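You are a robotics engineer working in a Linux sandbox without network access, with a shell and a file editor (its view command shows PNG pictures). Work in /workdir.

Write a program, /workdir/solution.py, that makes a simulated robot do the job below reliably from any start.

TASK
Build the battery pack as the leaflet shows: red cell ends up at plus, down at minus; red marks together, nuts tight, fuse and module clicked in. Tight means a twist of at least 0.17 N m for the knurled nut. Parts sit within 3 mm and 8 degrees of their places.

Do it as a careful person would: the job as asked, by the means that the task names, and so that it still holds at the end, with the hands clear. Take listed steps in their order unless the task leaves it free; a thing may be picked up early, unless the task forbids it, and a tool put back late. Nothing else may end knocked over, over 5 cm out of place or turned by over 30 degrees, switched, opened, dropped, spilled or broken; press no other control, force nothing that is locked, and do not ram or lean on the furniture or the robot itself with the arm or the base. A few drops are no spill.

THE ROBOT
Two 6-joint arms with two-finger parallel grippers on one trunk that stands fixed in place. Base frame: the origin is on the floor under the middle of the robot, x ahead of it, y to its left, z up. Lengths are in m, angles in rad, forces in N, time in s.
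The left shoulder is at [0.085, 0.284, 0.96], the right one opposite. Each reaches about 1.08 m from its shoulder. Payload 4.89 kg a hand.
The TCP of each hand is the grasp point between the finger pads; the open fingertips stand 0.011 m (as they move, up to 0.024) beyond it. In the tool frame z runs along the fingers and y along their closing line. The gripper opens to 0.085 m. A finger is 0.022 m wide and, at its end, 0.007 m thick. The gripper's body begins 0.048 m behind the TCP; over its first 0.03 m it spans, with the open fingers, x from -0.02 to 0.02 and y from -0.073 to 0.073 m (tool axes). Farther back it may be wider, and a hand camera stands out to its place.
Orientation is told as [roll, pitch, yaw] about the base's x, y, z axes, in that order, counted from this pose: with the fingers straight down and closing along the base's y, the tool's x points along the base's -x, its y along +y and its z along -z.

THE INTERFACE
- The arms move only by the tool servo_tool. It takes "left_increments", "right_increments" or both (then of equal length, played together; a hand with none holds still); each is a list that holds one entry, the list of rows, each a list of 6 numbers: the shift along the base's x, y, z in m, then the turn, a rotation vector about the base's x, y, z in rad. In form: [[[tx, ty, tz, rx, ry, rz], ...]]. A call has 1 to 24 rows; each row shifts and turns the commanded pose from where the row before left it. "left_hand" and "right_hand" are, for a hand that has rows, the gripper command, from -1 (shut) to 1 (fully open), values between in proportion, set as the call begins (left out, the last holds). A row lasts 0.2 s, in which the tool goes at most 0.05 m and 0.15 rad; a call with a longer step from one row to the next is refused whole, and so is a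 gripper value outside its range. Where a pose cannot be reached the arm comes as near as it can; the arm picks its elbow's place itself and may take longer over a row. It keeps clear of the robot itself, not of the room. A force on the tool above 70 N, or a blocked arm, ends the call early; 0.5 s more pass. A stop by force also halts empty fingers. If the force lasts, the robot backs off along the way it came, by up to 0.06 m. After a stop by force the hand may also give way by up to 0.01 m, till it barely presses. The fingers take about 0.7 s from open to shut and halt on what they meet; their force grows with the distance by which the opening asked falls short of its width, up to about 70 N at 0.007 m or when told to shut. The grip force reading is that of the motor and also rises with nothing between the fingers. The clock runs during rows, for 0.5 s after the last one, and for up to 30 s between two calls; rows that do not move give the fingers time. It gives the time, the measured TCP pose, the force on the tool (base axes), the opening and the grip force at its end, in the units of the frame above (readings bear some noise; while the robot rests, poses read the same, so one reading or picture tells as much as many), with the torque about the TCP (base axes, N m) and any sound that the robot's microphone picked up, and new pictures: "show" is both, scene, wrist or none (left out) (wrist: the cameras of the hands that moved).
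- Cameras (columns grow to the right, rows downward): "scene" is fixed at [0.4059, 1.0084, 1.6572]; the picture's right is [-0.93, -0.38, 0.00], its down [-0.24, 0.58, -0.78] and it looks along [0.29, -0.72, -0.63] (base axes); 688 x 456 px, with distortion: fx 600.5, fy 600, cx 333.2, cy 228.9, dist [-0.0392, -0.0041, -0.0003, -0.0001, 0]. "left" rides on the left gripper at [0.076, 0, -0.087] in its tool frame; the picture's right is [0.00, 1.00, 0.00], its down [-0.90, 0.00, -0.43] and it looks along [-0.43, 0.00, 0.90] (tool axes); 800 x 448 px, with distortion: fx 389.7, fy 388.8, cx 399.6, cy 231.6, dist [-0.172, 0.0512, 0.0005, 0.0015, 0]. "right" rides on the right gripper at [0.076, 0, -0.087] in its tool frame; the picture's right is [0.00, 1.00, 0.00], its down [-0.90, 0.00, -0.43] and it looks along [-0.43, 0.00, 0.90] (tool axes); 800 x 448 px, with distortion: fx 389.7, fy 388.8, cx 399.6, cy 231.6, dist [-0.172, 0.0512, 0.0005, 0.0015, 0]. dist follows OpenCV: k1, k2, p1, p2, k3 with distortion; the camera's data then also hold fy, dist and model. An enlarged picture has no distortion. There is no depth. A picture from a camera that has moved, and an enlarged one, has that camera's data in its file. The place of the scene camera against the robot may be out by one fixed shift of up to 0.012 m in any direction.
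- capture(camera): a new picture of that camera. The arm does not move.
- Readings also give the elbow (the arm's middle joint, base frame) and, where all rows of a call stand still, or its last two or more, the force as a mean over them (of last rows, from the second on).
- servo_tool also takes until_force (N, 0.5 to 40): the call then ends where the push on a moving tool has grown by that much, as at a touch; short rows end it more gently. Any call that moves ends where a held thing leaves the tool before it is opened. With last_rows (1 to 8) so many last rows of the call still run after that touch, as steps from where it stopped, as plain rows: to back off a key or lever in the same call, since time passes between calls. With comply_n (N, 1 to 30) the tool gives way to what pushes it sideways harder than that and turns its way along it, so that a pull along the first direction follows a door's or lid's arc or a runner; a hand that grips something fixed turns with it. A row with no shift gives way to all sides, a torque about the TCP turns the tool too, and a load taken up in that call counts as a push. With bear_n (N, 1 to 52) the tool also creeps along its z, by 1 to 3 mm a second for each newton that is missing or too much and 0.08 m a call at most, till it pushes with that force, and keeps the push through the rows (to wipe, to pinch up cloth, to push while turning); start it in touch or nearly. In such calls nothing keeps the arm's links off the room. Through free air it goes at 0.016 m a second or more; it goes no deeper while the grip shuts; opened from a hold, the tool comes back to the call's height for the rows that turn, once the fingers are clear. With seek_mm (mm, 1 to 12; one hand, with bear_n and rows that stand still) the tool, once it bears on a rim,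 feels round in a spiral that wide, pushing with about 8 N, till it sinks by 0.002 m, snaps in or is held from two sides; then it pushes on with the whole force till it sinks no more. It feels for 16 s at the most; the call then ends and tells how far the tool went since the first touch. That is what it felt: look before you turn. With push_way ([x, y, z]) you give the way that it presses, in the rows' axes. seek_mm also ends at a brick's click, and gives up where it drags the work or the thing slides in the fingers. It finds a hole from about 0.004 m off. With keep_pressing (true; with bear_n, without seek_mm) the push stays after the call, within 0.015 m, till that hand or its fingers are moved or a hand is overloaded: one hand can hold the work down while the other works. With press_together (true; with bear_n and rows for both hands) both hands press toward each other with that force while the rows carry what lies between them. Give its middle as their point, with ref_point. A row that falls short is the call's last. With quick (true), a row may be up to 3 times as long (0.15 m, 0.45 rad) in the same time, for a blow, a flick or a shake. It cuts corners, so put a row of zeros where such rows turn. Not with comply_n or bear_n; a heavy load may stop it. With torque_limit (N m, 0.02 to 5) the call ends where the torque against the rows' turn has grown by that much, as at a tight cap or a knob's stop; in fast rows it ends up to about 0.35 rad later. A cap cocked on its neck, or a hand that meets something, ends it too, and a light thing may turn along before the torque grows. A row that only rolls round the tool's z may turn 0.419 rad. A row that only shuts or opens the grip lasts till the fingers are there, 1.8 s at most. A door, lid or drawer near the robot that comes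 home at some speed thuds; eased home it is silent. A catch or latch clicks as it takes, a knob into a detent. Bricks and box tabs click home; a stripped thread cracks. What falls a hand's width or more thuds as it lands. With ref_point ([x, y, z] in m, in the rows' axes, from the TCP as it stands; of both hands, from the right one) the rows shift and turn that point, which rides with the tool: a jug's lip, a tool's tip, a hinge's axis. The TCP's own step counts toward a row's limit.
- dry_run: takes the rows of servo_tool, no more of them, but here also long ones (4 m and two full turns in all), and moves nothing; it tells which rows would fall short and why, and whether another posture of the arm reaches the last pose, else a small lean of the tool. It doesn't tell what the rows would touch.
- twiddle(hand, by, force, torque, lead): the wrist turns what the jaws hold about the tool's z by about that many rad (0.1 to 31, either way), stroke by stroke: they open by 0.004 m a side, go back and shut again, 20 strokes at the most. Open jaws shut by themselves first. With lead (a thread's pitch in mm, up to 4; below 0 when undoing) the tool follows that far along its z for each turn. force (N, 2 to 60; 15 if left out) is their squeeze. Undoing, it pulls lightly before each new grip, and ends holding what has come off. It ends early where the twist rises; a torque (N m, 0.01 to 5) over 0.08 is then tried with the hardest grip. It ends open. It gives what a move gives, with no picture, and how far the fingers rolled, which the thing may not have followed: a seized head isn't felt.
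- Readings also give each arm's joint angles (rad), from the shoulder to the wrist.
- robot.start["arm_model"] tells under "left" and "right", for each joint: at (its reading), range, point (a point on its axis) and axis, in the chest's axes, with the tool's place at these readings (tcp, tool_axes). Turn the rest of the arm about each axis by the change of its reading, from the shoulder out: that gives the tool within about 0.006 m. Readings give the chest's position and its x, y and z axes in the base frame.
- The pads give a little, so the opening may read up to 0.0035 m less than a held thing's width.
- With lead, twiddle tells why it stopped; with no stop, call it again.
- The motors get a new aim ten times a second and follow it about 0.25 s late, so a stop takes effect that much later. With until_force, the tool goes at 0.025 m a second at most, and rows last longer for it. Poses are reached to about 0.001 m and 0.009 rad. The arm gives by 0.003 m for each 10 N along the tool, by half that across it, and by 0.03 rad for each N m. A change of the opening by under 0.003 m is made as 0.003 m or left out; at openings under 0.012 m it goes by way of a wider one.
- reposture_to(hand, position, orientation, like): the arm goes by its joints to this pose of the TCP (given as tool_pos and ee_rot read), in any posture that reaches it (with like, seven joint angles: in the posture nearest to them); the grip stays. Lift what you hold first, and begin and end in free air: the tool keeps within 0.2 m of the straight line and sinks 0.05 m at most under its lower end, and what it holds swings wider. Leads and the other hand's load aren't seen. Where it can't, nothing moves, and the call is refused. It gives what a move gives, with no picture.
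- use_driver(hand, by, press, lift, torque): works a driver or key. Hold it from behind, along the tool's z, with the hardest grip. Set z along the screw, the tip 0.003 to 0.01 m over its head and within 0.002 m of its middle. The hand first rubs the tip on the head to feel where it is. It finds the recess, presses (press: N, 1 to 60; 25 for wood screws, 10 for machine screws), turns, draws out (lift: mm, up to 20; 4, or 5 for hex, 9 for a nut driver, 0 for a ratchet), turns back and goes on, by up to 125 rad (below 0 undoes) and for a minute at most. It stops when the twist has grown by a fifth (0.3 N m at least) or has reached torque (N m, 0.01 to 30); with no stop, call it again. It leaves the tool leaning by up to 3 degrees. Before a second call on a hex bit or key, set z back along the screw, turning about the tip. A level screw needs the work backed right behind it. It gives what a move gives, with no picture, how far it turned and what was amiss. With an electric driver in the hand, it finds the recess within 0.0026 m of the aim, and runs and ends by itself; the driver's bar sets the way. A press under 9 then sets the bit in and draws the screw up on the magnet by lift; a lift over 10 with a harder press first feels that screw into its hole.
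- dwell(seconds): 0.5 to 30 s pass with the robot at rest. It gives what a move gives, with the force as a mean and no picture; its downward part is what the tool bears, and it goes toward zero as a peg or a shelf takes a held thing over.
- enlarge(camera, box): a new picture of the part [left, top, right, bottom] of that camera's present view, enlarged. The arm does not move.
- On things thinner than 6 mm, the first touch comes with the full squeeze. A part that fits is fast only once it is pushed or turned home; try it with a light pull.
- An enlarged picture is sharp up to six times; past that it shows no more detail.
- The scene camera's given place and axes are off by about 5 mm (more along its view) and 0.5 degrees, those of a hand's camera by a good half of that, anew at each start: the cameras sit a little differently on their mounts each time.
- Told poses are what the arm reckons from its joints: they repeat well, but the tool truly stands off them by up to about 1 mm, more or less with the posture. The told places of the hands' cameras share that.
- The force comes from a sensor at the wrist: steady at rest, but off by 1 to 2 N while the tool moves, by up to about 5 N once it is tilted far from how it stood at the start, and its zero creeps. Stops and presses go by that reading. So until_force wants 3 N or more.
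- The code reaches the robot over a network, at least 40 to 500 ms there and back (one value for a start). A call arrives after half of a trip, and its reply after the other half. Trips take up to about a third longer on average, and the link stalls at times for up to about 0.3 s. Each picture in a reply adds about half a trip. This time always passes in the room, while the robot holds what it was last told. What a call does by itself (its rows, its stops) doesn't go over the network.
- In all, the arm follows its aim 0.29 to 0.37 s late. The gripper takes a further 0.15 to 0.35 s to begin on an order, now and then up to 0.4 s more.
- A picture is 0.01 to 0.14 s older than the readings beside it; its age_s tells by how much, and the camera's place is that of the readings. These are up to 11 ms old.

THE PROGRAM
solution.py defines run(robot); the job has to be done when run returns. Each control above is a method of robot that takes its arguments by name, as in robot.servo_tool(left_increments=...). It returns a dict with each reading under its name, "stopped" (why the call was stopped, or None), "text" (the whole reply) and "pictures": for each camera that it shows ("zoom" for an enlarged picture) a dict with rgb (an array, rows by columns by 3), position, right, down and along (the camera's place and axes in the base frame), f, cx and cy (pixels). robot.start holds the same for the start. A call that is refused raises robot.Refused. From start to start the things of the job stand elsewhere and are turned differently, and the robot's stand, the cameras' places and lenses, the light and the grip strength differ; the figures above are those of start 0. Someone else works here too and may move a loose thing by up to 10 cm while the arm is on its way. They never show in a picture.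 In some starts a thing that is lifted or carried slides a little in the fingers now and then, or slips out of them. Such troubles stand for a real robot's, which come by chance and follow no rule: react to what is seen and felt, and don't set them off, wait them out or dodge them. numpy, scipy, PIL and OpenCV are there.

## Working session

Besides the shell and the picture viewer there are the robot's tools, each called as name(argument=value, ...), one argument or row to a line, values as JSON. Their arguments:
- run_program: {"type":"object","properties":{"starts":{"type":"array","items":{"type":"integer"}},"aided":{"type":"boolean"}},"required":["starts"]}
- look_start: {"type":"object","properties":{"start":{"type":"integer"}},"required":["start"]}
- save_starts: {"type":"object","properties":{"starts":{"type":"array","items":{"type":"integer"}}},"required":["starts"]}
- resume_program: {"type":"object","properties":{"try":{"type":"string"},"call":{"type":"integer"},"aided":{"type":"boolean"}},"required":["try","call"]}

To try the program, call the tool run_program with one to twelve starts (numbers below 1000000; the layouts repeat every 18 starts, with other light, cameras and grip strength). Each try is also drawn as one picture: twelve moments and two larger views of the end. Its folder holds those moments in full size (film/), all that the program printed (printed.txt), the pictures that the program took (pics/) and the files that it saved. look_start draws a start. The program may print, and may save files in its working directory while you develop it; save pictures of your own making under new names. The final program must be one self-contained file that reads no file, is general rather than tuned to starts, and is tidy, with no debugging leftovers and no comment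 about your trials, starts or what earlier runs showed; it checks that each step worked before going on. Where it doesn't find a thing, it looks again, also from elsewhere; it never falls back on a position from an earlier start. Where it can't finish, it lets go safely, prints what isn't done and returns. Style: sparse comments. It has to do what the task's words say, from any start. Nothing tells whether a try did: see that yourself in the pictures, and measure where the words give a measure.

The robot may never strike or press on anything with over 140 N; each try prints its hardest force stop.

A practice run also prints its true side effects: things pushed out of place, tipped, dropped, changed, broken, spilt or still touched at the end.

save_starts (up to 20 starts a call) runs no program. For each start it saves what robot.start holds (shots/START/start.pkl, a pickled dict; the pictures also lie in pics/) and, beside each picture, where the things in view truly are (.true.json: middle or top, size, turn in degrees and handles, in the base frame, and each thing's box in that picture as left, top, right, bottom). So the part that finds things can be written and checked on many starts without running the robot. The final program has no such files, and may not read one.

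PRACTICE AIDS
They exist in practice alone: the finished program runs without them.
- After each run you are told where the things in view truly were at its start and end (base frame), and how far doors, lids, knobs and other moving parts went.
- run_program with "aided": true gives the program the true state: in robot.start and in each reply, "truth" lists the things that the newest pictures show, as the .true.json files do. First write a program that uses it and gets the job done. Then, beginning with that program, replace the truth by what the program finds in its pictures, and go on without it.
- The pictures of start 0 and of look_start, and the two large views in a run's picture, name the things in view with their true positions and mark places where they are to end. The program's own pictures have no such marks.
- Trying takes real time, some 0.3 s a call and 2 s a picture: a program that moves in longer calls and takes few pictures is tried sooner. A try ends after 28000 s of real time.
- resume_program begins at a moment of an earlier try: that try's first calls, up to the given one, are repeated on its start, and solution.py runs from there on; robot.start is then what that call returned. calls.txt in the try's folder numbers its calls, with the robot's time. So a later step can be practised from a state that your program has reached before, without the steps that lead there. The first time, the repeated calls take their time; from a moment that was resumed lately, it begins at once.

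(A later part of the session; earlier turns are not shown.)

```bash
cd /workdir && cat src/50_bench.py src/25_holds.py; cat lab.py | head -80; cat dev.sh
```

```text
# ---------------------------------------------------------------- the bench: what lies where

PACK_GUESS = shift(0.82, 0, 0.778)
KIT = {PLATE: 1, SPACER: 1, GUARD: 2, CELL: 8, FUSE: 1, MODULE: 1, SLEEVE: 2, NUT: 2}
AREA = np.array(BENCH[0]) * MM, np.array(BENCH[1]) * MM, 2 * MM
SURVEY_SHIFTS = (0, 0), (0.03, 0.06), (-0.03, -0.05)


class Thing:
    def __init__(self, part, pose):
        self.part, self.pose = part, pose

    @property
    def flat(self):
        return self.part is GUARD and abs(self.pose[2, 0]) > 0.78

    @property
    def bottom(self):
        return apply(self.pose, self.part.cloud)[:, 2].min()

    @property
    def as_gripped(self):
        """A guard that lies aslant is gripped as if it lay level at its lowest edge."""
        if not self.flat:
            return self.pose
        normal = Z * np.sign(self.pose[2, 0])
        return frame(np.r_[self.pose[:2, 3], self.bottom + 1.5 * MM], normal, np.cross(normal, self.pose[:3, 1]))


def levelled(pose):
    return frame(pose[:3, 3], pose[:3, 0], Z)


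class Bench:
    def __init__(self, robot):
        self.link = Link(robot)
        self.arms = [Arm(self.link, name) for name in HANDS]
        self.pack, self.plus_columns = PACK_GUESS, ()
        self.loose, self.built, self.surveyed, self.sweeps = [], [], False, 0

    def fixed(self):
        return [(HOLDER.pieces, self.pack), (FITTINGS.pieces, self.pack)] + [(part.pieces, self.pack @ pose) for part, pose in self.built]

    def things(self, without=None):
        held = [without] + [arm.held for arm in self.arms]
        return self.fixed() + [(thing.part.pieces, thing.pose) for thing in self.loose if thing not in held]

    def terrain(self, without=None):
        return Terrain(self.pack, self.things(without) + [(UNSEEN, self.pack)] * (not self.surveyed))

    def other(self, arm):
        return self.arms[arm is self.arms[0]]

    def park(self, arm):
        spot = pointing((0.48, 0.46 * arm.side, 1.03))
        if distance(arm.pose, spot) > 0.02:
            arm.travel(arm.route(spot, self.terrain(), self.other(arm)))

    def go(self, arm, target):
        other, terrain = self.other(arm), self.terrain()
        crowded = arm.side * (target[1, 3] - other.pose[1, 3]) < 0.22 or distance(arm.pose, other.pose) < 0.2
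        poses = None if crowded else arm.route(target, terrain, other, 0.06)
        if poses is None:
            self.park(other)
            poses = arm.route(target, terrain, other)
        arm.travel(poses)

    def look_from(self, arm, position, yaw=0, lean=0):
        self.park(self.other(arm))
        self.go(arm, arm.within_reach(pointing(position, yaw, lean)))
        return arm.look()

    def find_holder(self):
        views = []
        for x, y in ((0.66, 0.05), (0.66, -0.2), (0.66, 0.3), (0.54, 0.05), (0.76, -0.1), (0.76, 0.2)):
            views.append(self.look_from(self.arms[y < 0], (x, y, 1.05)))
            found = recognise(HOLDER, Survey.over(views, self.pack, (-0.3, 0.3), (-0.5, 0.5), 2 * MM), 1)
            if found:
                self.pack = levelled(found[0][1])
                return
        raise Trouble('the holder was not found')

    def calibrate(self, arm):
        """Learns from pictures of the holder how the hand's camera sits and where this arm reckons the holder."""
        side, middle = arm.side, self.pack[:3, 3]
        stands = [((-0.05, 0.08 * side, 0.145), 0, 0), ((0, 0, 0.125), 0, 0), ((0, 0.05 * side, 0.145), -90 * side, 0),
                  ((0, 0.02 * side, 0.125), -150 * side, 0), ((-0.08, 0.08 * side, 0.125), -45 * side, 30),
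                  ((-0.06, 0.04 * side, 0.125), 150 * side, -35)]
        views = []
        for offset, yaw, lean in stands + [(np.add(offset, (-0.02, 0.01, 0.03)), yaw / 2, lean) for offset, yaw, lean in stands]:
            views.append(self.look_from(arm, middle + offset, yaw, lean))
            if len(views) % len(stands) == 0:
                correction, pose, quality = best_calibration(views, self.pack, arm.opening * MM)
                note('calibrated', arm.name, between(np.eye(4), correction) / MM, between(self.pack, pose) / MM, quality)
                if quality > 0.5:
                    break
        else:
            raise Trouble(f'the {arm.name} camera does not make out the holder')
        arm.correction = correction
        if arm is self.arms[0]:
            self.pack = levelled(pose)
            for view in views:
                view.pose = view.told @ correction
            self.plus_columns = plus_marks(self.pack, views)
        offset = self.pack[:3, 3] - pose[:3, 3]
        arm.bias, arm.aim = arm.bias + offset, shift(*offset) @ arm.aim

    def close_ups(self, point, radius, count, without=None):
        """Enlarged pictures of a spot, from different sides."""
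        terrain, others = self.terrain(), nearby(self.things(without), point)
        near = point + radius * np.array(grid_of((-0.5, 0.5), (-0.5, 0.5), (-0.2, 0.3)))
        stands = []
        for arm, yaw, lean in itertools.product(self.arms, range(-180, 180, 30), (0, -25, 15)):
            tool = arm.facing(point, yaw, lean, 0.21)
            tool = raised(tool, max(terrain.rise(apply(tool, hand_cloud(OPEN, OPEN)), WIDE) + HEADROOM, 0))
            eye = (tool @ arm.mount)[:3, 3]
            unseen = 1 - in_sight(eye, near, others).mean()
            away = distance(arm.pose, tool) + np.linalg.norm(between(arm.pose, tool)[3:]) / 6
            stands.append([arm.solve(tool)[1] + 6 * unseen + away + abs(lean) / 50, arm, tool, unit(eye - point)])
        for _ in range(count):
            cost, arm, tool, way = min(stands, key=lambda stand: stand[0])
            if not np.isfinite(cost):
                break
            self.go(arm, tool)
            yield arm.look_at(point + radius * BALL)
            for stand in stands:
                stand[0] += max(40 - angle(way, stand[3]), 0) / 8 + 2 * (stand[1] is not arm)

    def side_view(self, arm):
        """A picture of the held part over the pack along the fingers' closing line, by the other hand. None if that cannot get there."""
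        helper, terrain, hand = self.other(arm), self.terrain(), (hand_pieces(arm.opening * MM), arm.pose)
        points = apply(arm.pose @ arm.grasp, arm.held.part.cloud)
        stands = []
        for yaw, lean, reach in itertools.product(range(-135, 136, 15), (10, 25), (0.3, 0.36)):
            tool = helper.facing((points.mean(0) + self.pack[:3, 3]) / 2, yaw, lean, reach)
            eye = (tool @ helper.mount)[:3, 3]
            worth = in_sight(eye, points[::3], [hand, *self.fixed()]).mean() * abs(unit(eye - points.mean(0)) @ arm.pose[:3, 1])
            stands.append((helper.solve(tool)[1] - 10 * worth + 5 * reach, tool))
        for cost, tool in sorted(stands, key=lambda stand: stand[0]):
            poses = helper.route(tool, terrain, arm, 0.03) if np.isfinite(cost) else None
            if poses is not None:
                helper.travel(poses)
                view = helper.look_at(np.vstack([points, apply(self.pack, HOLDER.cloud)]))
                view.blockers.append(hand)
                note('side view', show(tool), cost)
                self.park(helper)
                return view

    def lying(self, part):
        return [thing for thing in self.loose if thing.part is part]

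    def missing(self, part):
        return KIT[part] - sum(built is part for built, _ in self.built) - len(self.lying(part))

    def find_coloured(self, views):
        survey = Survey.over(views, self.pack, *AREA)
        for part in KIT:
            if part.probes and self.missing(part):
                self.loose += [Thing(part, pose) for _, pose in recognise(part, survey, self.missing(part), self.things())]

    def find_plain(self, views):
        """Finds the sleeves and nuts; a closer look settles those that are doubtful or do not lie flat."""
        def open_spot(ground):
            return (any(self.missing(part) for part in PLAIN)
                    and all(np.linalg.norm((thing.pose[:3, 3] - ground)[:2]) > 0.014 for thing in self.loose))

        doubtful = []
        for _, ground in Survey.over(views, self.pack, *AREA, self.things()).oddities(10):
            if open_spot(ground):
                others = nearby(self.things(), ground)
                quality, part, pose = identify(ground, best_views(views, ground + 0.01 * Z, 3, others), others)
                note('spot', part.name, round(quality, 2), show(pose))
                if quality > 0.56 and abs(pose[2, 2]) > 0.99 and self.missing(part):
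                    self.loose.append(Thing(part, pose))
                elif quality > 0.3:
                    doubtful.append((quality, ground))
        for _, ground in sorted(doubtful, key=lambda entry: -entry[0])[:5]:
            if open_spot(ground):
                quality, part, pose = identify(ground, list(self.close_ups(ground + 0.008 * Z, 0.03, 2)), nearby(self.things(), ground))
                note('close', part.name, round(quality, 2), show(pose))
                if quality > 0.55 and self.missing(part):
                    self.loose.append(Thing(part, pose))

    def find_on_pack(self, part):
        """Looks for a part that may have fallen onto the pack."""
        views, known = list(self.close_ups(self.pack[:3, 3] + 0.04 * Z, 0.1, 3)), self.things()
        survey = Survey.over(views, self.pack, (-0.054, 0.055), (-0.09, 0.091), 2 * MM)
        survey.ground[..., 2] = ndimage.median_filter(Terrain(self.pack, self.fixed()).height(survey.ground, TIGHT), 9)
        if part.probes:
            found = recognise(part, survey, 1, known)
        else:
            spots = survey.ground[4::9, 4::9].reshape(-1, 3)
            found = [identify(spot, best_views(views, spot + 0.01 * Z, 2, known), known, [part])[::2] for spot in spots]
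        worth, pose = max([entry for entry in found if not is_known(part, entry[1], known)], key=lambda entry: entry[0], default=(0, None))
        note('on pack', part.name, worth, pose is not None and show(pose))
        if worth > 0.55:
            self.loose.append(Thing(part, pose))

    def keep_faces(self, nuts):
        """A nut's two faces look alike, so those found anew keep the face they were known to lie on."""
        for earlier in nuts:
            nut = min(self.lying(NUT), key=lambda nut: distance(nut.pose, earlier.pose), default=earlier)
            if distance(nut.pose, earlier.pose) < 0.12 and angle(nut.pose[:3, 2], earlier.pose[:3, 2]) > 135:
                nut.pose = nut.pose @ FLIPPED

    def survey(self, known=(), lost=None):
        """Looks over the whole bench and finds the loose parts anew; from other stands too while any is missing."""
        self.surveyed, views, nuts = False, [], self.lying(NUT)
        for _ in range(2):
            dx, dy = SURVEY_SHIFTS[self.sweeps % len(SURVEY_SHIFTS)]
            self.sweeps += 1
            for k, y in enumerate((0.4, 0.22, 0.04, -0.14, -0.32)):
                for x in (-0.02, -0.13)[::(-1) ** k]:
                    views.append(self.look_from(self.arms[y < 0], self.pack[:3, 3] + (x + dx, y + dy, 0.22)))
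            self.loose = list(known)
            self.find_coloured(views)
            self.find_plain(views)
            if lost and self.missing(lost):
                self.find_on_pack(lost)
            self.keep_faces(nuts)
            note('survey', [(thing.part.name, show(thing.pose)) for thing in self.loose])
            if not any(self.missing(part) for part in KIT):
                break
        self.surveyed = True

    def confirm(self, thing, view):
        """Measures a thing again. False if it is no longer there. Where glare hides its colour, its outline must tell."""
        part, others = thing.part, nearby(self.things(thing), thing.pose[:3, 3])
        worth, pose = search(part, thing.pose, [view], [0], others)
        note('confirm', part.name, round(worth, 2), between(thing.pose, pose) / MM)
        there = worth > (0.45 if part.probes else 0.35) or fit(part.pieces, pose, [view], [0.5] * 6, MM, others=others)[1] > 0.65
        if not there or angle(pose[:3, 2], thing.pose[:3, 2]) > 30:
            return False
        thing.pose = pose
        return True


@functools.cache
def hand_cloud(opening, shut_to):
    boxes = gripper_boxes(opening * MM, shut_to * MM)
    points = [surface([box(*(corners / MM).T)], 4 * MM) for corners in boxes]
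    return np.vstack(points).astype(np.float32)


class Hold:
    """A way to hold a part: the tool's pose in its frame, leaning about the closing line."""

    def __init__(self, width, lean, x, z, cost=0.0, over=False, about=np.eye(4), passing=False):
        self.width, self.lean, self.passing = width, lean, passing
        self.cost = cost + (lean / 60) ** 2 * (not passing)
        self.pose = (about @ shift(x * MM, 0, z * MM) @ turn(Y, 180 - lean) @ turn(Z, 180 * over)
                     @ shift(z=-fingertip(width * MM)))


def leaning_holds(width, leans, low, half=np.inf, cost=0.0, about=np.eye(4)):
    """Holds whose pads reach down to low along the part's axis, and less than half past that axis."""
    holds = []
    for lean in leans:
        sin, cos = np.sin(np.radians(lean)), np.cos(np.radians(lean))
        x = 6 * sin if lean < 40 else min(6 * sin, half - 1.3 - 11 * cos)
        holds += [Hold(width, lean, x, low + 11 * abs(sin), cost, over, about) for over in (False, True)]
    return holds


def side_holds(width, x, heights, cost=1.0, passing=False):
    return [Hold(width, 90, x, z, cost + abs(z) / 50, over, passing=passing) for z in heights for over in (False, True)]


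def blade_holds(width, half, middle):
    holds = side_holds(width, half - 1.3, [middle - 3])
    for lean, over in itertools.product((30, 45, 60), (False, True)):
        sin, cos = np.sin(np.radians(lean)), np.cos(np.radians(lean))
        holds.append(Hold(width, lean, half - 1.1 - 11 * cos, middle + (lean - 45) / 5 - 11 * sin, 0, over))
    return holds


def spare_holds(width, depths, middle, offsets, about=np.eye(4), leans=(90, 65, 115, 45, 135)):
    """Shallow, slanting or off-centre holds on a lying part: good enough to get it out of a tight spot."""
    holds = []
    for lean, (rank, x), offset, over in itertools.product(leans, enumerate(depths), offsets, (False, True)):
        cos = np.cos(np.radians(lean))
        cost = 6 + 3 * rank + abs(offset) / 3 + 2 * abs(cos) - (lean / 60) ** 2
        holds += [Hold(width, lean, x - 11 * abs(cos), middle + offset - 12 * cos, cost, over, about)] if not rank or lean == 90 else []
    return holds


def endways(middle):
    return shift(z=middle * MM) @ turn(X, 90)


def mirrored(hold):
    other = copy.copy(hold)
    other.pose = FLIPPED @ hold.pose
    return other


def either_end(holds):
    return holds + [mirrored(hold) for hold in holds]


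ACROSS, FLIPPED = turn(Z, 90), turn(X, 180)
LEANS = 0, 15, 30, 45, 60
HOLDS = {
    CELL: either_end(leaning_holds(21, LEANS, 15, 10.5)) + side_holds(21, 6, [0], passing=True) + side_holds(21, 6, [-23, 23]),
    SLEEVE: leaning_holds(15, LEANS[:2], -2, 7.5) + leaning_holds(15, LEANS[2:], -7, 7.5) + side_holds(15, 5, [0]),
    NUT: either_end(leaning_holds(23, [0], -3.5) + leaning_holds(23, LEANS[1:], -4.8, 11.5)) + side_holds(23, 6, [0]),
    SPACER: leaning_holds(74, LEANS[:3], -3, about=ACROSS) + leaning_holds(12, LEANS[:4], 8, cost=1, about=ACROSS),
    GUARD: (leaning_holds(3, LEANS[:4], 22, about=ACROSS)
            + [Hold(70, 0, y, 0.5, 1, over, turn(Y, 90) @ ACROSS, True) for y in (-32, 32) for over in (False, True)]),
    PLATE: leaning_holds(28.4, (0, 15, -15, 30, -30, 45, -45), 7, about=ACROSS),
    FUSE: blade_holds(29, 5, 13),
    MODULE: blade_holds(34, 6, 27),
}
SPARE_HOLDS = {
    CELL: spare_holds(21, (7, 3), 0, (0, -15, 15, -30, 30)) + spare_holds(70, (7, 3), 0, [0], endways(0), [90]),
    SLEEVE: (spare_holds(15, (6, 3), 0, (0, 7, 14)) + spare_holds(26, (6, 2), 0, (0, -7, 7), endways(0), [90])
             + [Hold(15, 0, x, z, 6 + abs(x) / 3) for x in (0, -6, 6) for z in (-2, 4)]),
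    NUT: (spare_holds(23, (8, 3), 0, (0, -6, 6, -10, 10)) + spare_holds(12, (6, -3), 0, (0, -8, 8), endways(0), [90])
          + either_end([Hold(23, 0, x, z, 6 + abs(x) / 3 + z) for x in (0, -6, 6) for z in (-3.5, 0)])),
    SPACER: [],
    GUARD: spare_holds(70, [0.5], 0, range(-42, 43, 14), endways(0), (90, 70, 110)),
    PLATE: [],
    FUSE: spare_holds(29, (3.7, 0.2), 10.5, (0, -6, 6, -12, 12)) + spare_holds(33, [3.7], 0, (0, -6, 6, -12, 12), endways(4.5)),
    MODULE: spare_holds(34, (4.7, 0.5), 20, (0, -7, 7, -14, 14)) + spare_holds(44, [4.7], 0, (0, -7, 7, -14, 14), endways(10)),
}
import pickle, glob, json, sys, time
from harness import *
from PIL import Image
from scipy.optimize import least_squares
np.set_printoptions(precision=4,suppress=True,linewidth=200)
def draw(view, items, scale=1):
    im=cv2.resize(view.rgb,None,fx=scale,fy=scale,interpolation=cv2.INTER_CUBIC)
    for pieces,pose in items:
        pts,n,i=outline(pieces,pose,view)
        if len(pts):
            for u,v in (view.project(apply(pose,pts))+.5)*scale-.5:
                cv2.circle(im,(int(u*16),int(v*16)),16,(0,255,255),-1,cv2.LINE_AA,4)
    return im
def sheet(ims,cols,path='/workdir/pics/a.png',width=None,rot=True):
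    h,w=ims[0].shape[:2]
    if width: h=int(h*width/w); w=width
    ims=[cv2.resize(i[::-1,::-1] if rot else i,(w,h),interpolation=cv2.INTER_AREA) for i in ims]
    while len(ims)%cols: ims.append(ims[0]*0)
    Image.fromarray(np.vstack([np.hstack(ims[i:i+cols]) for i in range(0,len(ims),cols)])).save(path)
def bundle(build, dims, pose, hv, corr, free_cam=True, free_pose=(0,1,2,3,4,5), reaches=(5,4,3,2,1.5,1,.7,.5,.5)):
    """dims dict refined along with pose and camera corrections"""
    names=list(dims); hands=sorted({h for h,v in hv}) if free_cam else []
    for reach in reaches:
        pieces=build(**dims)
        for h,v in hv: v.pose=v.told@corr[h]
        found=[match(pieces,pose,v,reach*MM) for h,v in hv]
        # derivative of contour points wrt dims through nearest vertices
        dP=[]
        for n in names:
            p2=build(**{**dims,n:dims[n]+1e-2}); row=[]
            for f in found:
                D=np.zeros_like(f[0])
                for i in np.unique(f[4]):
                    m=f[4]==i; V=pieces[i].points; dV=(p2[i].points-V)/1e-2
                    A=np.c_[V,np.ones(len(V))]; coef=np.linalg.lstsq(A,dV,rcond=1e-9)[0]
                    D[m]=np.c_[f[0][m],np.ones(m.sum())]@coef
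                row.append(D)
            dP.append(row)
        fp=list(free_pose)
        def unpack(x):
            s=np.zeros(6); s[fp]=x[:len(fp)]*1e-3
            c={h:corr[h]@nudge(np.eye(4),x[len(fp)+6*i:len(fp)+6*i+6]*1e-3) for i,h in enumerate(hands)}
            return nudge(pose,s),{**corr,**c},x[len(fp)+6*len(hands):]
        def res(x):
            P,c,dd=unpack(x); o=[]
            for k,((h,v),f) in enumerate(zip(hv,found)):
                pts=f[0]+sum(d*dP[j][k] for j,d in enumerate(dd)) if len(dd) else f[0]
                o.append(misses(P,v,(pts,f[1],f[2]),v.told@c[h])*f[3]/MM)
            return np.concatenate(o+[x*0.02])
        r=least_squares(res,np.zeros(len(fp)+6*len(hands)+len(names)),loss='cauchy',f_scale=max(reach*.2,.12),max_nfev=15)
        pose,corr,dd=unpack(r.x); dims={n:dims[n]+d for n,d in zip(names,dd)}
    for h,v in hv: v.pose=v.told@corr[h]
    print('median miss mm',np.median(np.abs(r.fun)).round(3),'pos',pose[:3,3],'rot',np.degrees(Rotation.from_matrix(pose[:3,:3]).as_rotvec()).round(2),{n:round(float(d),2) for n,d in dims.items()})
    return dims,pose,corr
def shape(build,dims,items,reaches=(1.5,1,.7,.5,.4,.4),prior=.3):
    """items: [(views,pose)] each with a free pose; dims shared"""
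    names=list(dims); poses=[p for v,p in items]
    for reach in reaches:
        pieces=build(**dims); found=[[match(pieces,p,v,reach*MM) for v in vs] for (vs,_),p in zip(items,poses)]
        def deriv(n,f):
            p2=build(**{**dims,n:dims[n]+1e-2}); D=np.zeros_like(f[0])
            for i in np.unique(f[4]):
                m=f[4]==i; V=pieces[i].points; dV=(p2[i].points-V)/1e-2
                D[m]=np.c_[f[0][m],np.ones(m.sum())]@np.linalg.lstsq(np.c_[V,np.ones(len(V))],dV,rcond=1e-9)[0]
            return D
        dP=[[np.array([deriv(n,f) for n in names]) for f in fs] for fs in found]
        def res(x):
            o=[]
            for k,((vs,_),p) in enumerate(zip(items,poses)):
                P=nudge(p,x[len(names)+6*k:][:6]*1e-3*[1,1,1,20,20,20])
                for v,f,D in zip(vs,found[k],dP[k]): o.append(misses(P,v,(f[0]+np.tensordot(x[:len(names)],D,1),f[1],f[2]))*f[3]/MM)
            return np.concatenate(o+[x*prior*.3])
        r=least_squares(res,np.zeros(len(names)+6*len(items)),loss='cauchy',f_scale=max(reach*.2,.08),max_nfev=12)
        dims={n:dims[n]+d for n,d in zip(names,r.x)}; poses=[nudge(p,r.x[len(names)+6*k:][:6]*1e-3*[1,1,1,20,20,20]) for k,p in enumerate(poses)]
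    print('median',np.median(np.abs(r.fun)).round(3),{n:round(float(d),2) for n,d in dims.items()},[(between(a[1],p)/MM) for a,p in zip(items,poses)])
    return dims,poses
def load_view(path,arm,opening):
    """a picture of a run, as the arm would have made it: (view, tool pose)"""
    pic=json.load(open(path+'.json')); pic=pic.get('camera',pic) if isinstance(pic.get('camera'),dict) else pic
    pic['rgb']=np.array(Image.open(path+'.png').convert('RGB')); pic['position']=np.array(pic['position'])+arm.bias
#!/bin/bash
# dev.sh CKPATH UPTO : solution.py that goes on from a checkpoint
cat > /workdir/solution.py <<F
import sys; sys.path.insert(0,'/workdir')
from harness import *
def run(robot):
    job=restore(robot,'/workdir/runs/$1'); STATE['record']=True; $3
    try:
        for seat in seats(job.plus_columns)[len(job.built):$2]:
            job.achieve(seat); checkpoint(job)
    except Trouble as e: note('TROUBLE',e)
    finally: timing()
F
cd /workdir && python3 -c "import harness"
```

```bash
cd /workdir && cat t47.py; grep -n "GUARD" src/20_parts.py; sed -n 325,412p runs/043_start122/calls.txt | cut -c1-200 | grep -v -E "capture|enlarge" | head -20; ls runs/043_start122; tail -30 runs/043_start122/printed.txt | cut -c1-250
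```

```text
from lab import *
run=sys.argv[1]; ims=[]
for n in sys.argv[2:]:
    im=np.array(Image.open(pic_of(run,int(n))).convert('RGB')); ims.append(im)
sheet(ims,2,width=800)
120:GUARD = Part('guard', guard_pieces(), [rest(38), rest(1.5, 90), *leaning(35, (15, 30, 45, 60, 75)), *leaning(50, (15, 30), turn(X, 90))],
325 703.1 s servo_tool
327 705.2 s servo_tool
328 708.2 s servo_tool
329 709.8 s servo_tool
330 711.2 s servo_tool
331 712.8 s servo_tool
332 714.6 s servo_tool
333 716.8 s servo_tool
334 718.4 s servo_tool
335 720.0 s servo_tool
336 724.7 s servo_tool
338 729.8 s servo_tool
340 738.8 s servo_tool
342 745.5 s servo_tool
344 752.4 s servo_tool
345 756.8 s servo_tool
347 758.5 s servo_tool
349 760.5 s servo_tool
351 763.3 s servo_tool
353 765.3 s servo_tool
calls.txt
ck124.pkl
ck144.pkl
ck160.pkl
ck191.pkl
ck228.pkl
ck247.pkl
ck266.pkl
ck286.pkl
ck30.pkl
ck306.pkl
ck324.pkl
ck87.pkl
film
film.png
fits
notes.txt
pics
printed.txt
solution.py
While putting in the guard at x 40: a pose is out of the right arm's reach.
While putting in the guard at x 40: a pose is out of the right arm's reach.
While putting in the guard at x 40: the fingers missed the guard.
While putting in the guard at x 40: the fingers missed the guard.
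While putting in the guard at x 40: the fingers missed the guard.
While putting in the guard at x 40: the fingers missed the guard.
While putting in the guard at x 40: the fingers missed the guard.
While putting in the guard at x 40: the fingers missed the guard.
While putting in the guard at x 40: the fingers missed the guard.
While putting in the guard at x 40: the fingers missed the guard.
Gave up putting in the guard at x 40.
Not done: guard at x 40; guard at x -40; contact plate; nut at y 68; nut at y -68; fuse; module.
```

```bash
cd /workdir && python3 t47.py 043_start122 326 407 445 483 558 672 2>&1 | tail -3
```

```text
(no output)
```

View /workdir/pics/a.png

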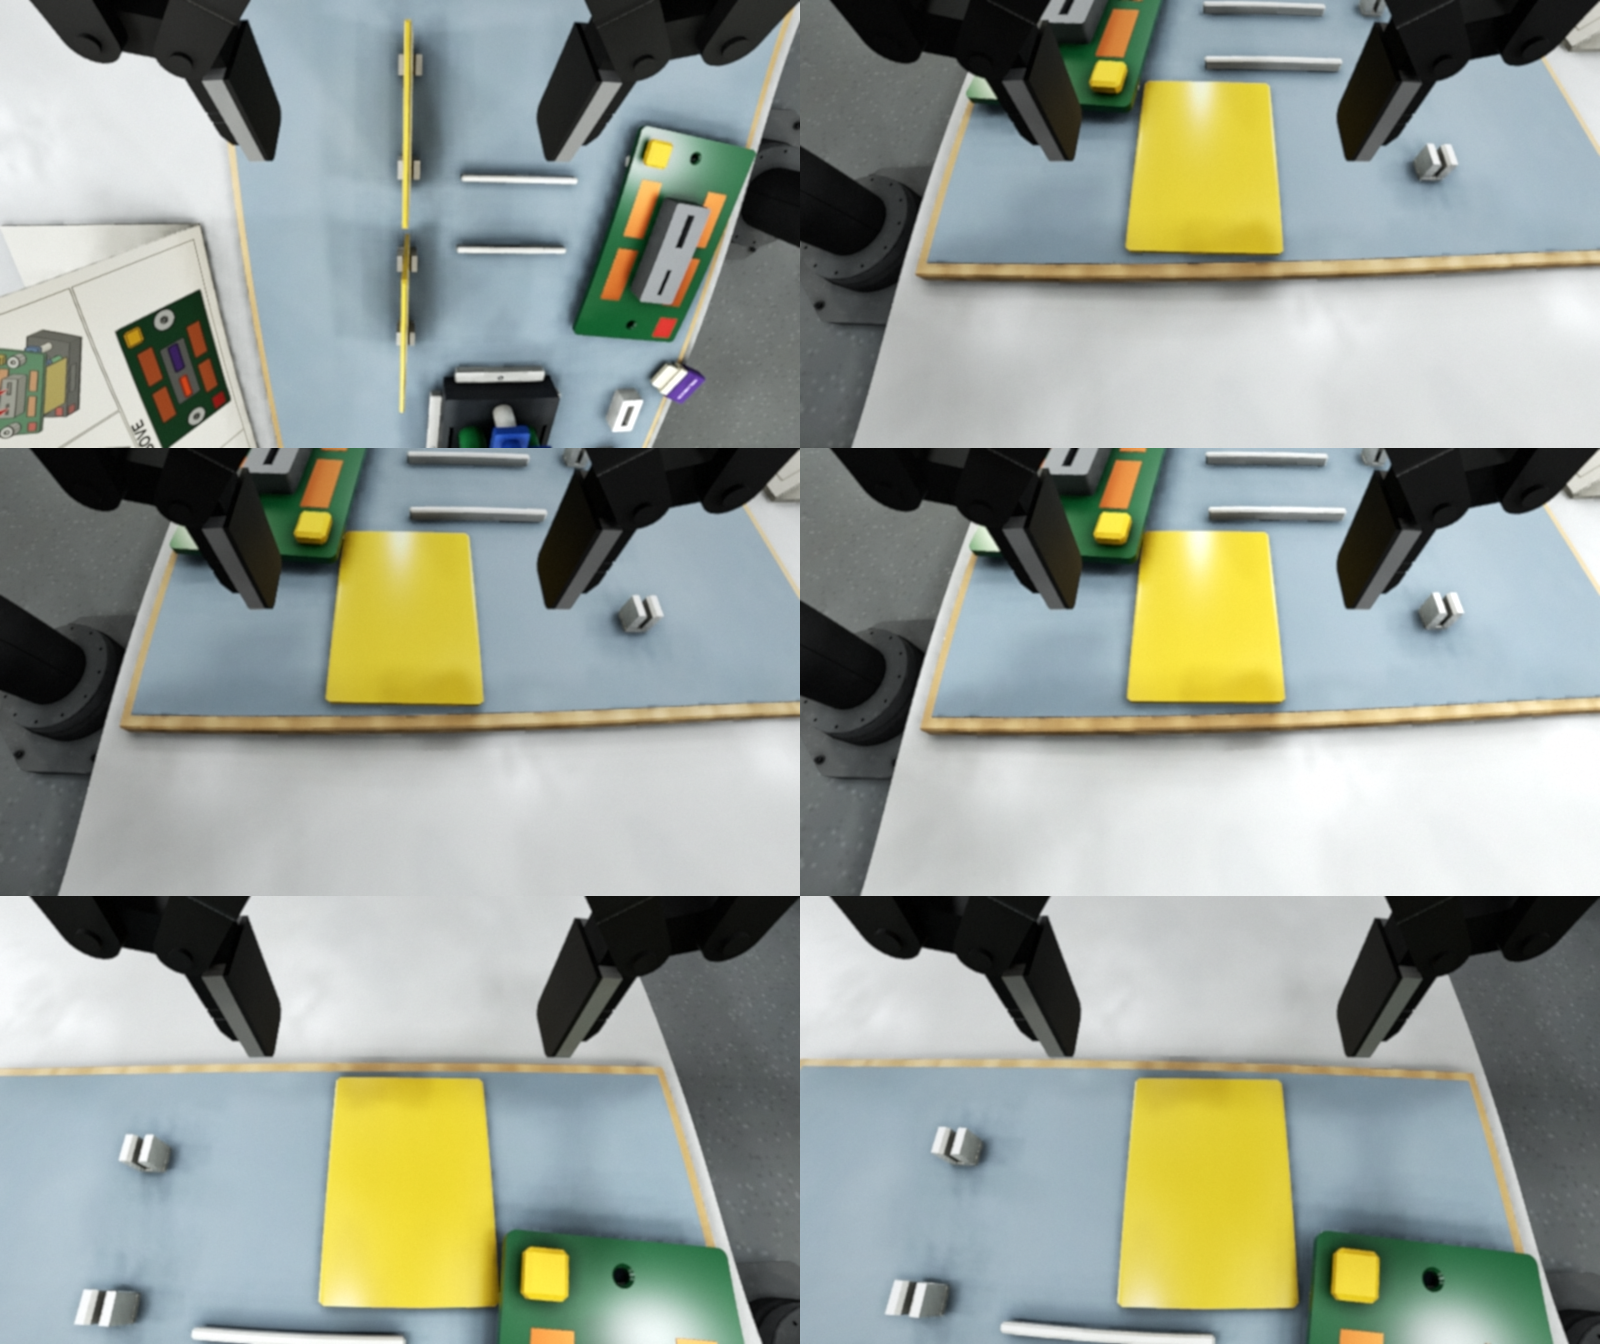

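```bash
cd /workdir && for f in runs/0[234]*/notes.txt; do grep -A3 -E "touched" $f | grep -E "touched|eased|closed|TROUBLE" | cut -c1-130 | sed "s|^|$(echo $f | cut -d/ -f2) |" ; done | grep -B2 -A1 -E "closed (6|7[0-2])" | head -90
```

```text
028_start61 [700 1540s] closed 22.20 35.2 [ 0.5 -0.8 -1. ]
032_start45 [721 1517s] touched [ 0.3  0.  -2.1 -1.2  1.1  3.9]
032_start45 [723 1520s] closed 62.00 0.5 [-0.7 -1.1  6. ]
032_start45 [723 1520s] TROUBLE putting in the guard at x -40 the fingers missed the guard
032_start45 [792 1678s] touched [ 0.2  0.6 -1.2  0.9 -1.1  2.4]
032_start45 [794 1681s] closed 62.00 0.3 [-1.2 -1.3  5.3]
032_start45 [794 1681s] TROUBLE putting in the guard at x -40 the fingers missed the guard
--
034_start45 [461 1010s] closed 3.20 76.5 [-5.4 -1.1  2.5]
034_start45 [489 1062s] touched True [ 0.1  0.6 -5.5  2.   2.  -0.8]
034_start45 [491 1065s] closed 62.00 0.1 [-1.2 -0.1  0.6]
034_start45 [491 1065s] TROUBLE putting in the guard at x -40 the fingers missed the guard
034_start45 [519 1133s] touched True [ 0.2 -0.3 -5.6  5.   0.   2.8]
034_start45 [521 1136s] closed 62.80 0.5 [-0.8 -0.3  0.6]
034_start45 [521 1136s] TROUBLE putting in the guard at x -40 the fingers missed the guard
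034_start45 [549 1204s] touched True [-0.   0.1 -5.5  4.   2.   2.6]
034_start45 [551 1207s] closed 61.60 0.0 [-1.  -1.4  2.6]
034_start45 [551 1207s] TROUBLE putting in the guard at x -40 the fingers missed the guard
034_start45 [579 1275s] touched True [ 0.3 -0.2 -5.9 -2.   0.   1.2]
034_start45 [581 1278s] closed 62.00 0.1 [-0.7 -0.2  0.8]
034_start45 [581 1278s] TROUBLE putting in the guard at x -40 the fingers missed the guard
034_start45 [609 1346s] touched True [ 0.1  0.4 -4.9  5.  -0.   0.8]
034_start45 [611 1349s] closed 62.80 0.1 [-0.7  0.1  0.7]
034_start45 [611 1349s] TROUBLE putting in the guard at x -40 the fingers missed the guard
034_start45 [639 1417s] touched True [ 0.1 -0.1 -5.2 -1.  -0.  -2.7]
034_start45 [641 1421s] closed 61.20 0.4 [-0.7 -0.1  1.4]
034_start45 [641 1421s] TROUBLE putting in the guard at x -40 the fingers missed the guard
034_start45 [669 1490s] touched True [ 0.5 -0.3 -5.  -3.  -0.1  0.3]
034_start45 [671 1493s] closed 61.20 0.0 [-0.2  0.9  1.8]
034_start45 [671 1493s] TROUBLE putting in the guard at x -40 the fingers missed the guard
034_start45 [699 1564s] touched True [ 0.6  0.3 -5.  -0.1  2.  -0.4]
034_start45 [701 1568s] closed 61.20 0.0 [-0.1  0.7  2. ]
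034_start45 [701 1568s] TROUBLE putting in the guard at x -40 the fingers missed the guard
034_start45 [729 1636s] touched True [-0.2 -0.2 -6.   2.  -4.  -3.5]
034_start45 [731 1640s] closed 62.00 0.1 [-0.2 -1.2  1.5]
034_start45 [731 1640s] TROUBLE putting in the guard at x -40 the fingers missed the guard
034_start45 [759 1707s] touched False [ 0.2  0.3 -7.3  6.   2.1  4.7]
034_start45 [760 1708s] closed 65.60 27.4 [-3.2 -8.8 20.3]
034_start45 [760 1708s] TROUBLE putting in the guard at x -40 the fingers missed the guard
--
035_start45 [489 1062s] touched [-0.3  0.  -5.4  3.   0.   3.7] [-0.5 -0.1  1.2]
035_start45 [490 1063s] eased [-0.2  0.4 -4.4  2.   0.   3.7] [-0.9  0.2  0.7]
035_start45 [491 1065s] closed 69.60 49.6 [-2.   2.9  7.5]
038_start45 [688 1455s] touched [ 0.5 -0.4 -5.6  2.8 -0.6 -3.1] [-1.1 -1.1  3.5]
--
043_start122 [409 922s] touched [ 0.3  0.  -6.7 -4.   0.  -2.4] [-0.8 -1.2  1.7]
043_start122 [410 924s] eased [ 0.3 -0.2 -5.6 -4.   0.  -2.4] [-0.4 -1.2  0.2]
043_start122 [411 925s] closed 61.20 1.7 [ 0.7 -0.1  6. ]
043_start122 [411 925s] TROUBLE putting in the guard at x 40 the fingers missed the guard
043_start122 [447 1020s] touched [ 0.2 -0.1 -5.4  0.   0.  -2.3] [-0.7 -0.8  3.5]
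043_start122 [448 1021s] eased [ 0.1 -0.1 -5.3  0.   0.  -2.3] [ 0.2 -0.8  0.3]
043_start122 [449 1024s] closed 61.20 6.3 [-0.6 -2.4 16.7]
043_start122 [449 1024s] TROUBLE putting in the guard at x 40 the fingers missed the guard
043_start122 [522 1216s] touched [ 0.5  0.5 -6.2  3.  -0.  -1.3] [ 0.5 -0.7  1.6]
043_start122 [523 1217s] eased [-0.5 -0.1 -5.2  3.   2.  -1.3] [ 0.2 -0.7  1.1]
043_start122 [524 1219s] closed 62.30 7.0 [-0.8 -1.5 14.4]
043_start122 [524 1219s] TROUBLE putting in the guard at x 40 the fingers missed the guard
043_start122 [560 1317s] touched [ 0.  -0.2 -6.9 -3.   0.   2. ] [ 1.3 -0.9  1.6]
043_start122 [561 1319s] eased [ 0.1 -0.  -5.4 -3.   0.   2. ] [ 0.3 -0.5  0.8]
043_start122 [562 1321s] closed 60.80 4.7 [ 1.3 -1.3 15.3]
043_start122 [562 1321s] TROUBLE putting in the guard at x 40 the fingers missed the guard
043_start122 [598 1418s] touched [-0.1  0.2 -7.1 -0.   0.   2. ] [ 0.1 -1.   0.9]
043_start122 [599 1419s] eased [ 0.1  0.2 -6.  -0.   0.   4. ] [-0.1 -0.8 -0.1]
043_start122 [600 1421s] closed 65.00 12.5 [ 3.1 -0.7 14.5]
043_start122 [600 1421s] TROUBLE putting in the guard at x 40 the fingers missed the guard
043_start122 [636 1512s] touched [ 0.1 -0.1 -5.4  3.   0.   0.6] [-2.3 -1.1  8.4]
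043_start122 [637 1514s] eased [ 0.1 -0.2 -5.8  3.   0.   0.6] [ 1.  -0.6  0.1]
043_start122 [638 1515s] closed 61.20 6.8 [-1.  -1.1 14.6]
043_start122 [638 1515s] TROUBLE putting in the guard at x 40 the fingers missed the guard
043_start122 [674 1609s] touched [ 0.5 -0.4 -5.6  2.   0.   2.4] [ 0.2 -0.9  4.2]
043_start122 [675 1611s] eased [-0.  -0.6 -5.6  0.  -0.   2.4] [ 0.5 -1.1  0.4]
043_start122 [676 1613s] closed 62.70 0.8 [ 0.3 -0.8  2.9]
043_start122 [676 1613s] TROUBLE putting in the guard at x 40 the fingers missed the guard
```

```bash
cd /workdir && sed -n 1,173p src/20_parts.py; sed -n 80,120p lab.py
```

```text
# ---------------------------------------------------------------- the kit (mm; the holder's top middle is the pack's origin)

MAT, TABLE = -28, -38
BOARD = (-179, 200), (-380, 380)
BENCH = (-195, 215), (-520, 560)
ROWS, COLUMNS, STUDS, SLOTS = (22, -22), (39, 13, -13, -39), (68, -68), (40, -40)
PLUS_COLUMNS = 39, -13


def surface(pieces, spacing=3 * MM):
    points = []
    for piece in pieces:
        if piece.planes is None:
            continue
        low, high = piece.points.min(0), piece.points.max(0)
        grid = np.stack(np.meshgrid(*[np.linspace(a, b, int((b - a) / spacing) + 2) for a, b in zip(low, high)]), -1).reshape(-1, 3)
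        gap = piece.gap(grid)
        grid, gap = grid[np.abs(gap) < spacing * 0.6], gap[np.abs(gap) < spacing * 0.6]
        normal = piece.planes[(grid @ piece.planes[:, :3].T + piece.planes[:, 3]).argmax(1), :3]
        points.append(grid - normal * gap[:, None])
    return np.vstack(points)


class Part:
    """pieces: its model. rests: how it may be found lying. settings: how it may be set down.
    probes: (colour, points) to find it by. twins: the turns that leave it the same; lookalikes: those that nearly do."""

    def __init__(self, name, pieces, rests=(), settings=(), probes=(), twins=(np.eye(4),), round_=False, lookalikes=()):
        self.name, self.pieces, self.rests, self.settings = name, pieces, rests, settings
        self.twins, self.round, self.lookalikes = list(twins), round_, lookalikes
        self.probes = [(colour, np.array(points, float) * MM) for colour, points in probes]
        self.cloud = surface(pieces)
        self.radius = np.linalg.norm(self.cloud, axis=1).max()


def grid_of(x, y, z):
    return list(itertools.product(x, y, z))


def rest(height, tilt=0):
    return shift(z=height * MM) @ turn(Y, tilt)


def leaning(half, slopes, about=np.eye(4)):
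    """The rests of a sheet with one edge on the ground."""
    return [rest(half * np.sin(np.radians(slope)) + 1.5, 90 - slope) @ about for slope in slopes]


def bored(radius, half, bore):
    ends = [(half, Z), (-half, -Z)]
    return [rod(0, 0, radius, (-half, half), 'any', 0.65)] + [disc(0, 0, r, z, 'any', way) for z, way in ends for r in (radius - 0.65, bore)]


def holder_pieces():
    pieces = [box((-47, 47), (-82, 82), (MAT, 0)), patch((-47, 47), (-82, 82), 0, 'any'), patch((-38, -22), (61, 79), 0, 'red')]
    pieces += [rod(0, y, 3, (0, 60), sides=12) for y in STUDS]
    pieces += [patch(around(x, 1.75), (-50.2, 50.2), 0, 'dark') for x in SLOTS]
    pieces += [disc(x, y, 12, 0, 'dark') for x in ROWS for y in COLUMNS]
    pieces += [patch((-1.8, 1.8), around(y, 7.6), 0, 'light') for y in COLUMNS]
    return pieces + [patch(x, around(y, 1.8), 0, 'light') for y in PLUS_COLUMNS for x in ((-7.6, -1.8), (1.8, 7.6))]


def fitting_pieces():
    pieces = [rod(x, y, 15.8, (MAT, MAT + 12), sides=12) for x in (-70, -130) for y in (155, 210, 265, 320)]
    for y in (155, 215, 270, 320):
        pieces += [rod(-5, y, 7.8, (MAT, MAT + 4), sides=12), rod(-5, y, 2.4, (MAT, MAT + 14), sides=6)]
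    pieces += [box((-136, -114), around(y, half), (MAT, MAT + 14)) for y, half in ((40, 20), (-40, 22))]
    pieces += [box((-38, 38), around(y, 4.5), (MAT, MAT + 10)) for y in (87, -87)]
    pieces += [box(around(x, 4.5), (-64, 64), (MAT, MAT + 10)) for x in (52, -52)]
    pieces += [box(x, around(y, 2), (MAT, MAT + 8)) for x in ((-35, 45), (-152, -72)) for y in (-205, -255)]
    return pieces + [box((73, 87), around(y + d, 6), (MAT, MAT + 14)) for y in (-165, -295) for d in (-33, 33)]


def plate_pieces():
    pieces = [box((-47, 47), (-82, 82), (0, 5), 'green'), box((-14.2, 14.2), (-38, 38), (5, 20)),
              patch((-14.2, 14.2), (-38, 38), 20, 'any'), box((25, 41), (-75, -57), (5, 12.5), 'yellow', 1.5),
              patch((-40, -24), (59, 77), 5, 'red'), patch((-1.6, 1.6), around(21, 10.15), 20, 'dark'),
              patch((-2.55, 2.55), around(-19, 12.15), 20, 'dark')]
    return pieces + [patch(around(x, 8.1), around(y, 21.1), 5, 'orange') for x in (28, -28) for y in (26, -26)]


def spacer_pieces():
    pieces = [box((-37.1, 37.1), (-56.1, 56.1), (0, 6.1), 'blue', slack=1.6), box((-6, 6), (-35, 35), (5, 18), None, 1.4),
              patch((-4.6, 4.6), (-33.6, 33.6), 18, 'any')]
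    for side in (1, -1):
        pieces += [box((-13.1, 13.1), (side * 56, side * 80.1), (0, 6.1), 'blue'), box((-13, 13), (side * 54, side * 58), (-0.7, 6.8)),
                   rod(0, side * 68, 7.4, (6, 19), 'any', 1), disc(0, side * 68, 3.4, 18.7, 'dark')]
    return pieces + [disc(x, y, 11.25, 4.8, 'any') for x in ROWS for y in COLUMNS]


def guard_pieces():
    """The sheet, and its corners as lines of their own: edge-on, nothing else tells where it ends."""
    corners = [box((-1, 1), around(y, 0.02), around(z, 0.02), 'any') for y in (50, -50) for z in (34.2, -34.2)]
    return [box((-1.5, 1.5), (-50, 50), (-35, 35), 'yellow'), *corners]


def blade(thick, wide):
    return Piece([(x, side * y, z) for x in (-thick, thick) for side in (1, -1) for y, z in ((wide, 0), (wide, -10.5), (wide - 1.5, -12))], 'any')


HALF_TURN = np.eye(4), turn(Z, 180)
ROUND = [turn(Z, a) for a in range(0, 360, 15)]
ROUND_AND_OVER = ROUND + [T @ turn(X, 180) for T in ROUND]

FITTINGS = Part('fittings', fitting_pieces())
HOLDER = Part('holder', holder_pieces(), [rest(-MAT)], (),
              [('red', grid_of((-34, -26), (65, 75), [0])), ('dark', grid_of((-34, 0, 34), (-75, -58, 56), [0])),
               ('light', grid_of([0], COLUMNS, [0]))])
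CELL = Part('cell', [rod(0, 0, 10.85, (25.5, 34), 'red', 0.8), rod(0, 0, 10.7, (-26.4, 25.5), 'green'), rod(0, 0, 10.7, (-34.8, -26.4), 'any', 0.8),
                     rod(0, 0, 4, (34, 35)), disc(0, 0, 4, 35.1, 'light'), disc(0, 0, 7.8, -35.2, 'light', -Z)],
            [rest(35), rest(10.5, 90), rest(35, 180)], [rest(35), rest(10.5, 90), rest(35, 180)],
            [('cell', grid_of([0], [0], (20, 8, -8, -20))), ('red', circle(0, 0, 6.5, 32, 6))], ROUND, True)
SLEEVE = Part('sleeve', bored(7.5, 13, 4.3), [rest(13), rest(7.5, 90)], [rest(13), rest(7.5, 90)], (), ROUND_AND_OVER, True)
NUT = Part('nut', bored(11.5, 6, 4.1), [rest(6), rest(11.5, 90), rest(10, 22), rest(10, 42)], [rest(6), rest(11.5, 90), rest(6, 180)], (), ROUND, True)
SPACER = Part('spacer', spacer_pieces(), [rest(6)], [rest(0)],
              [('blue', grid_of([0], (-76, -50, -25, 0, 25, 50, 76), [6]) + grid_of((-32, 32), (-52, -26, 0, 26, 52), [6])),
               ('not blue', grid_of((-22, 22), (-68, -39, -13, 13, 39, 68), [6]))], HALF_TURN)
GUARD = Part('guard', guard_pieces(), [rest(38), rest(1.5, 90), *leaning(35, (15, 30, 45, 60, 75)), *leaning(50, (15, 30), turn(X, 90))],
             [rest(1.5, 90)],
             [('yellow', grid_of([0], (-45, -15, 15, 45), (-15, 8, 31))),
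              ('not yellow', grid_of([0], (-56, 56), (-15, 8, 31)) + grid_of([0], (-30, 0, 30), (-42, 42)))],
             [A @ B for A in HALF_TURN for B in (np.eye(4), turn(X, 180))])
PLATE = Part('plate', plate_pieces(), [rest(7)], [rest(0)],
             [('green', grid_of((-42, -12, 12), (-76, -54), [5]) + grid_of((-12, 12, 42), (54, 76), [5]) + grid_of((-42, 42), (-25, 0, 25), [5])),
              ('orange', grid_of((-30, 30), (-42, -12, 12, 42), [5])), ('red', grid_of((-35, -29), (64, 72), [5]))])
FUSE = Part('fuse', [box((-5, 5), (-14.5, 14.5), (0, 21), 'orange', 1.8), blade(1.5, 10)], [rest(5, 90)], [rest(5, 90)],
            [('orange', grid_of([0], (-11.5, 11.5), (3, 10.5, 18))), ('pale', grid_of([0], (-6, 0, 6), (-5, -9))),
             ('not orange', grid_of([0], (-20, 20), (4, 17)) + grid_of([0], (-9, 9), (-6, 26)))],
            lookalikes=[shift(z=21 * MM) @ turn(X, 180)])
MODULE = Part('module', [box((-6, 6), (-17, 17), (8, 32), 'purple', 1.8), box((-6, 6), (-15, 15), (0, 8), 'any', 1), blade(2, 12)],
              [rest(6, 90)], [rest(6, 90)],
              [('purple', grid_of([0], (-14, 14), (11, 20, 29))), ('pale', grid_of([0], (-8, 0, 8), (2, -8))),
               ('not purple', grid_of([0], (-23, 23), (12, 28)) + grid_of([0], (-10, 10), (1, 38)))],
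              lookalikes=[shift(z=40 * MM) @ turn(X, 180)])
PLAIN, PLUGS = (SLEEVE, NUT), (FUSE, MODULE)


# ---------------------------------------------------------------- the gripper

OPEN = 85


def fingertip(opening):
    return 0.0243 - 0.0572 * (1 - np.sqrt(1 - ((opening / 2 - 0.005) / 0.0572) ** 2))


def gripper_boxes(opening, shut_to=None):
    """Boxes (low and high corners, tool frame) round the hand while its opening goes to shut_to."""
    wide, narrow = opening / MM / 2, (opening if shut_to is None else shut_to) / MM / 2
    tip, back = fingertip(2 * narrow * MM) / MM, fingertip(opening) / MM
    finger = [(11, narrow, wide + 7, back - 38, tip), (8, narrow + 7, wide + 13, back - 38, tip - 5),
              (19.5, narrow, wide + 14, back - 52, tip - 38), (14, narrow + 13, wide + 31, back - 56, tip - 37),
              (19.5, 0.75 * narrow, max(wide + 32, 50), back - 70, tip - 54)]
    boxes = [((-x, min(s * a, s * b), z0), (x, max(s * a, s * b), z1)) for x, a, b, z0, z1 in finger for s in (1, -1)]
    boxes += [((-20, -64 - wide / 4, -100), (20, 64 + wide / 4, -48)), ((-38, -38, -170), (38, 38, -98)),
              ((-58, -17, -121), (-30, 17, -83)), ((30, -15, -126), (100, 15, -80))]
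    return np.array(boxes) * MM


def hand_pieces(opening):
    return [box(*(corners / MM + [[-0.7], [0.7]]).T) for corners in gripper_boxes(opening)]


def finger_pieces(opening):
    return hand_pieces(opening)[:10]


def finger_strips(opening):
    """The grey flanks of the fingertips, which face the hand's camera."""
    half, tip = opening / MM / 2, fingertip(opening) / MM
    return [Piece(grid_of([10.8], (side * (half + 1.8), side * (half + 6.95)), (tip - 35.4, tip - 1.3)), 'light', X) for side in (1, -1)]
    pic['rgb']=np.array(Image.open(path+'.png').convert('RGB')); pic['position']=np.array(pic['position'])+arm.bias
    for k in('right','along','down'): pic[k]=np.array(pic[k])
    v=View(pic,arm.correction); tool=v.told@inverse(arm.mount); v.blockers=[(finger_pieces(opening*MM),tool)]
    return v,tool
def last_ck(run,built=None):
    for c in sorted(glob.glob(f'runs/{run}/ck*.pkl'),key=lambda f:int(f.split('ck')[-1][:-4]))[::-1]:
        job=restore(None,c)
        if built is None or len(job.built)==built: return job
def topview(job,centre,half=.15,extra=(),scale=2):
    t=Terrain(job.pack,job.things()+list(extra)); h=t.maps[TIGHT]; i,j=((np.array(centre[:2])-t.corner)/MM).astype(int); n=int(half/MM)
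    im=np.clip((h[max(i-n,0):i+n,j-n:j+n]-.735)/.13,0,1)**.5
    return cv2.resize(cv2.applyColorMap((im*255).astype(np.uint8),cv2.COLORMAP_TURBO)[...,::-1],None,fx=scale,fy=scale,interpolation=cv2.INTER_NEAREST)
def pic_of(run,n):
    calls=[int(l.split()[0]) for l in open(f'runs/{run}/calls.txt') if 'capture' in l or 'enlarge' in l]
    fs=[f for f in sorted(glob.glob(f'runs/{run}/pics/*.png'),key=lambda f:int(os.path.basename(f).split('_')[0])) if not os.path.basename(f).startswith('000')]
    return fs[calls.index(n)-len(calls)]
```

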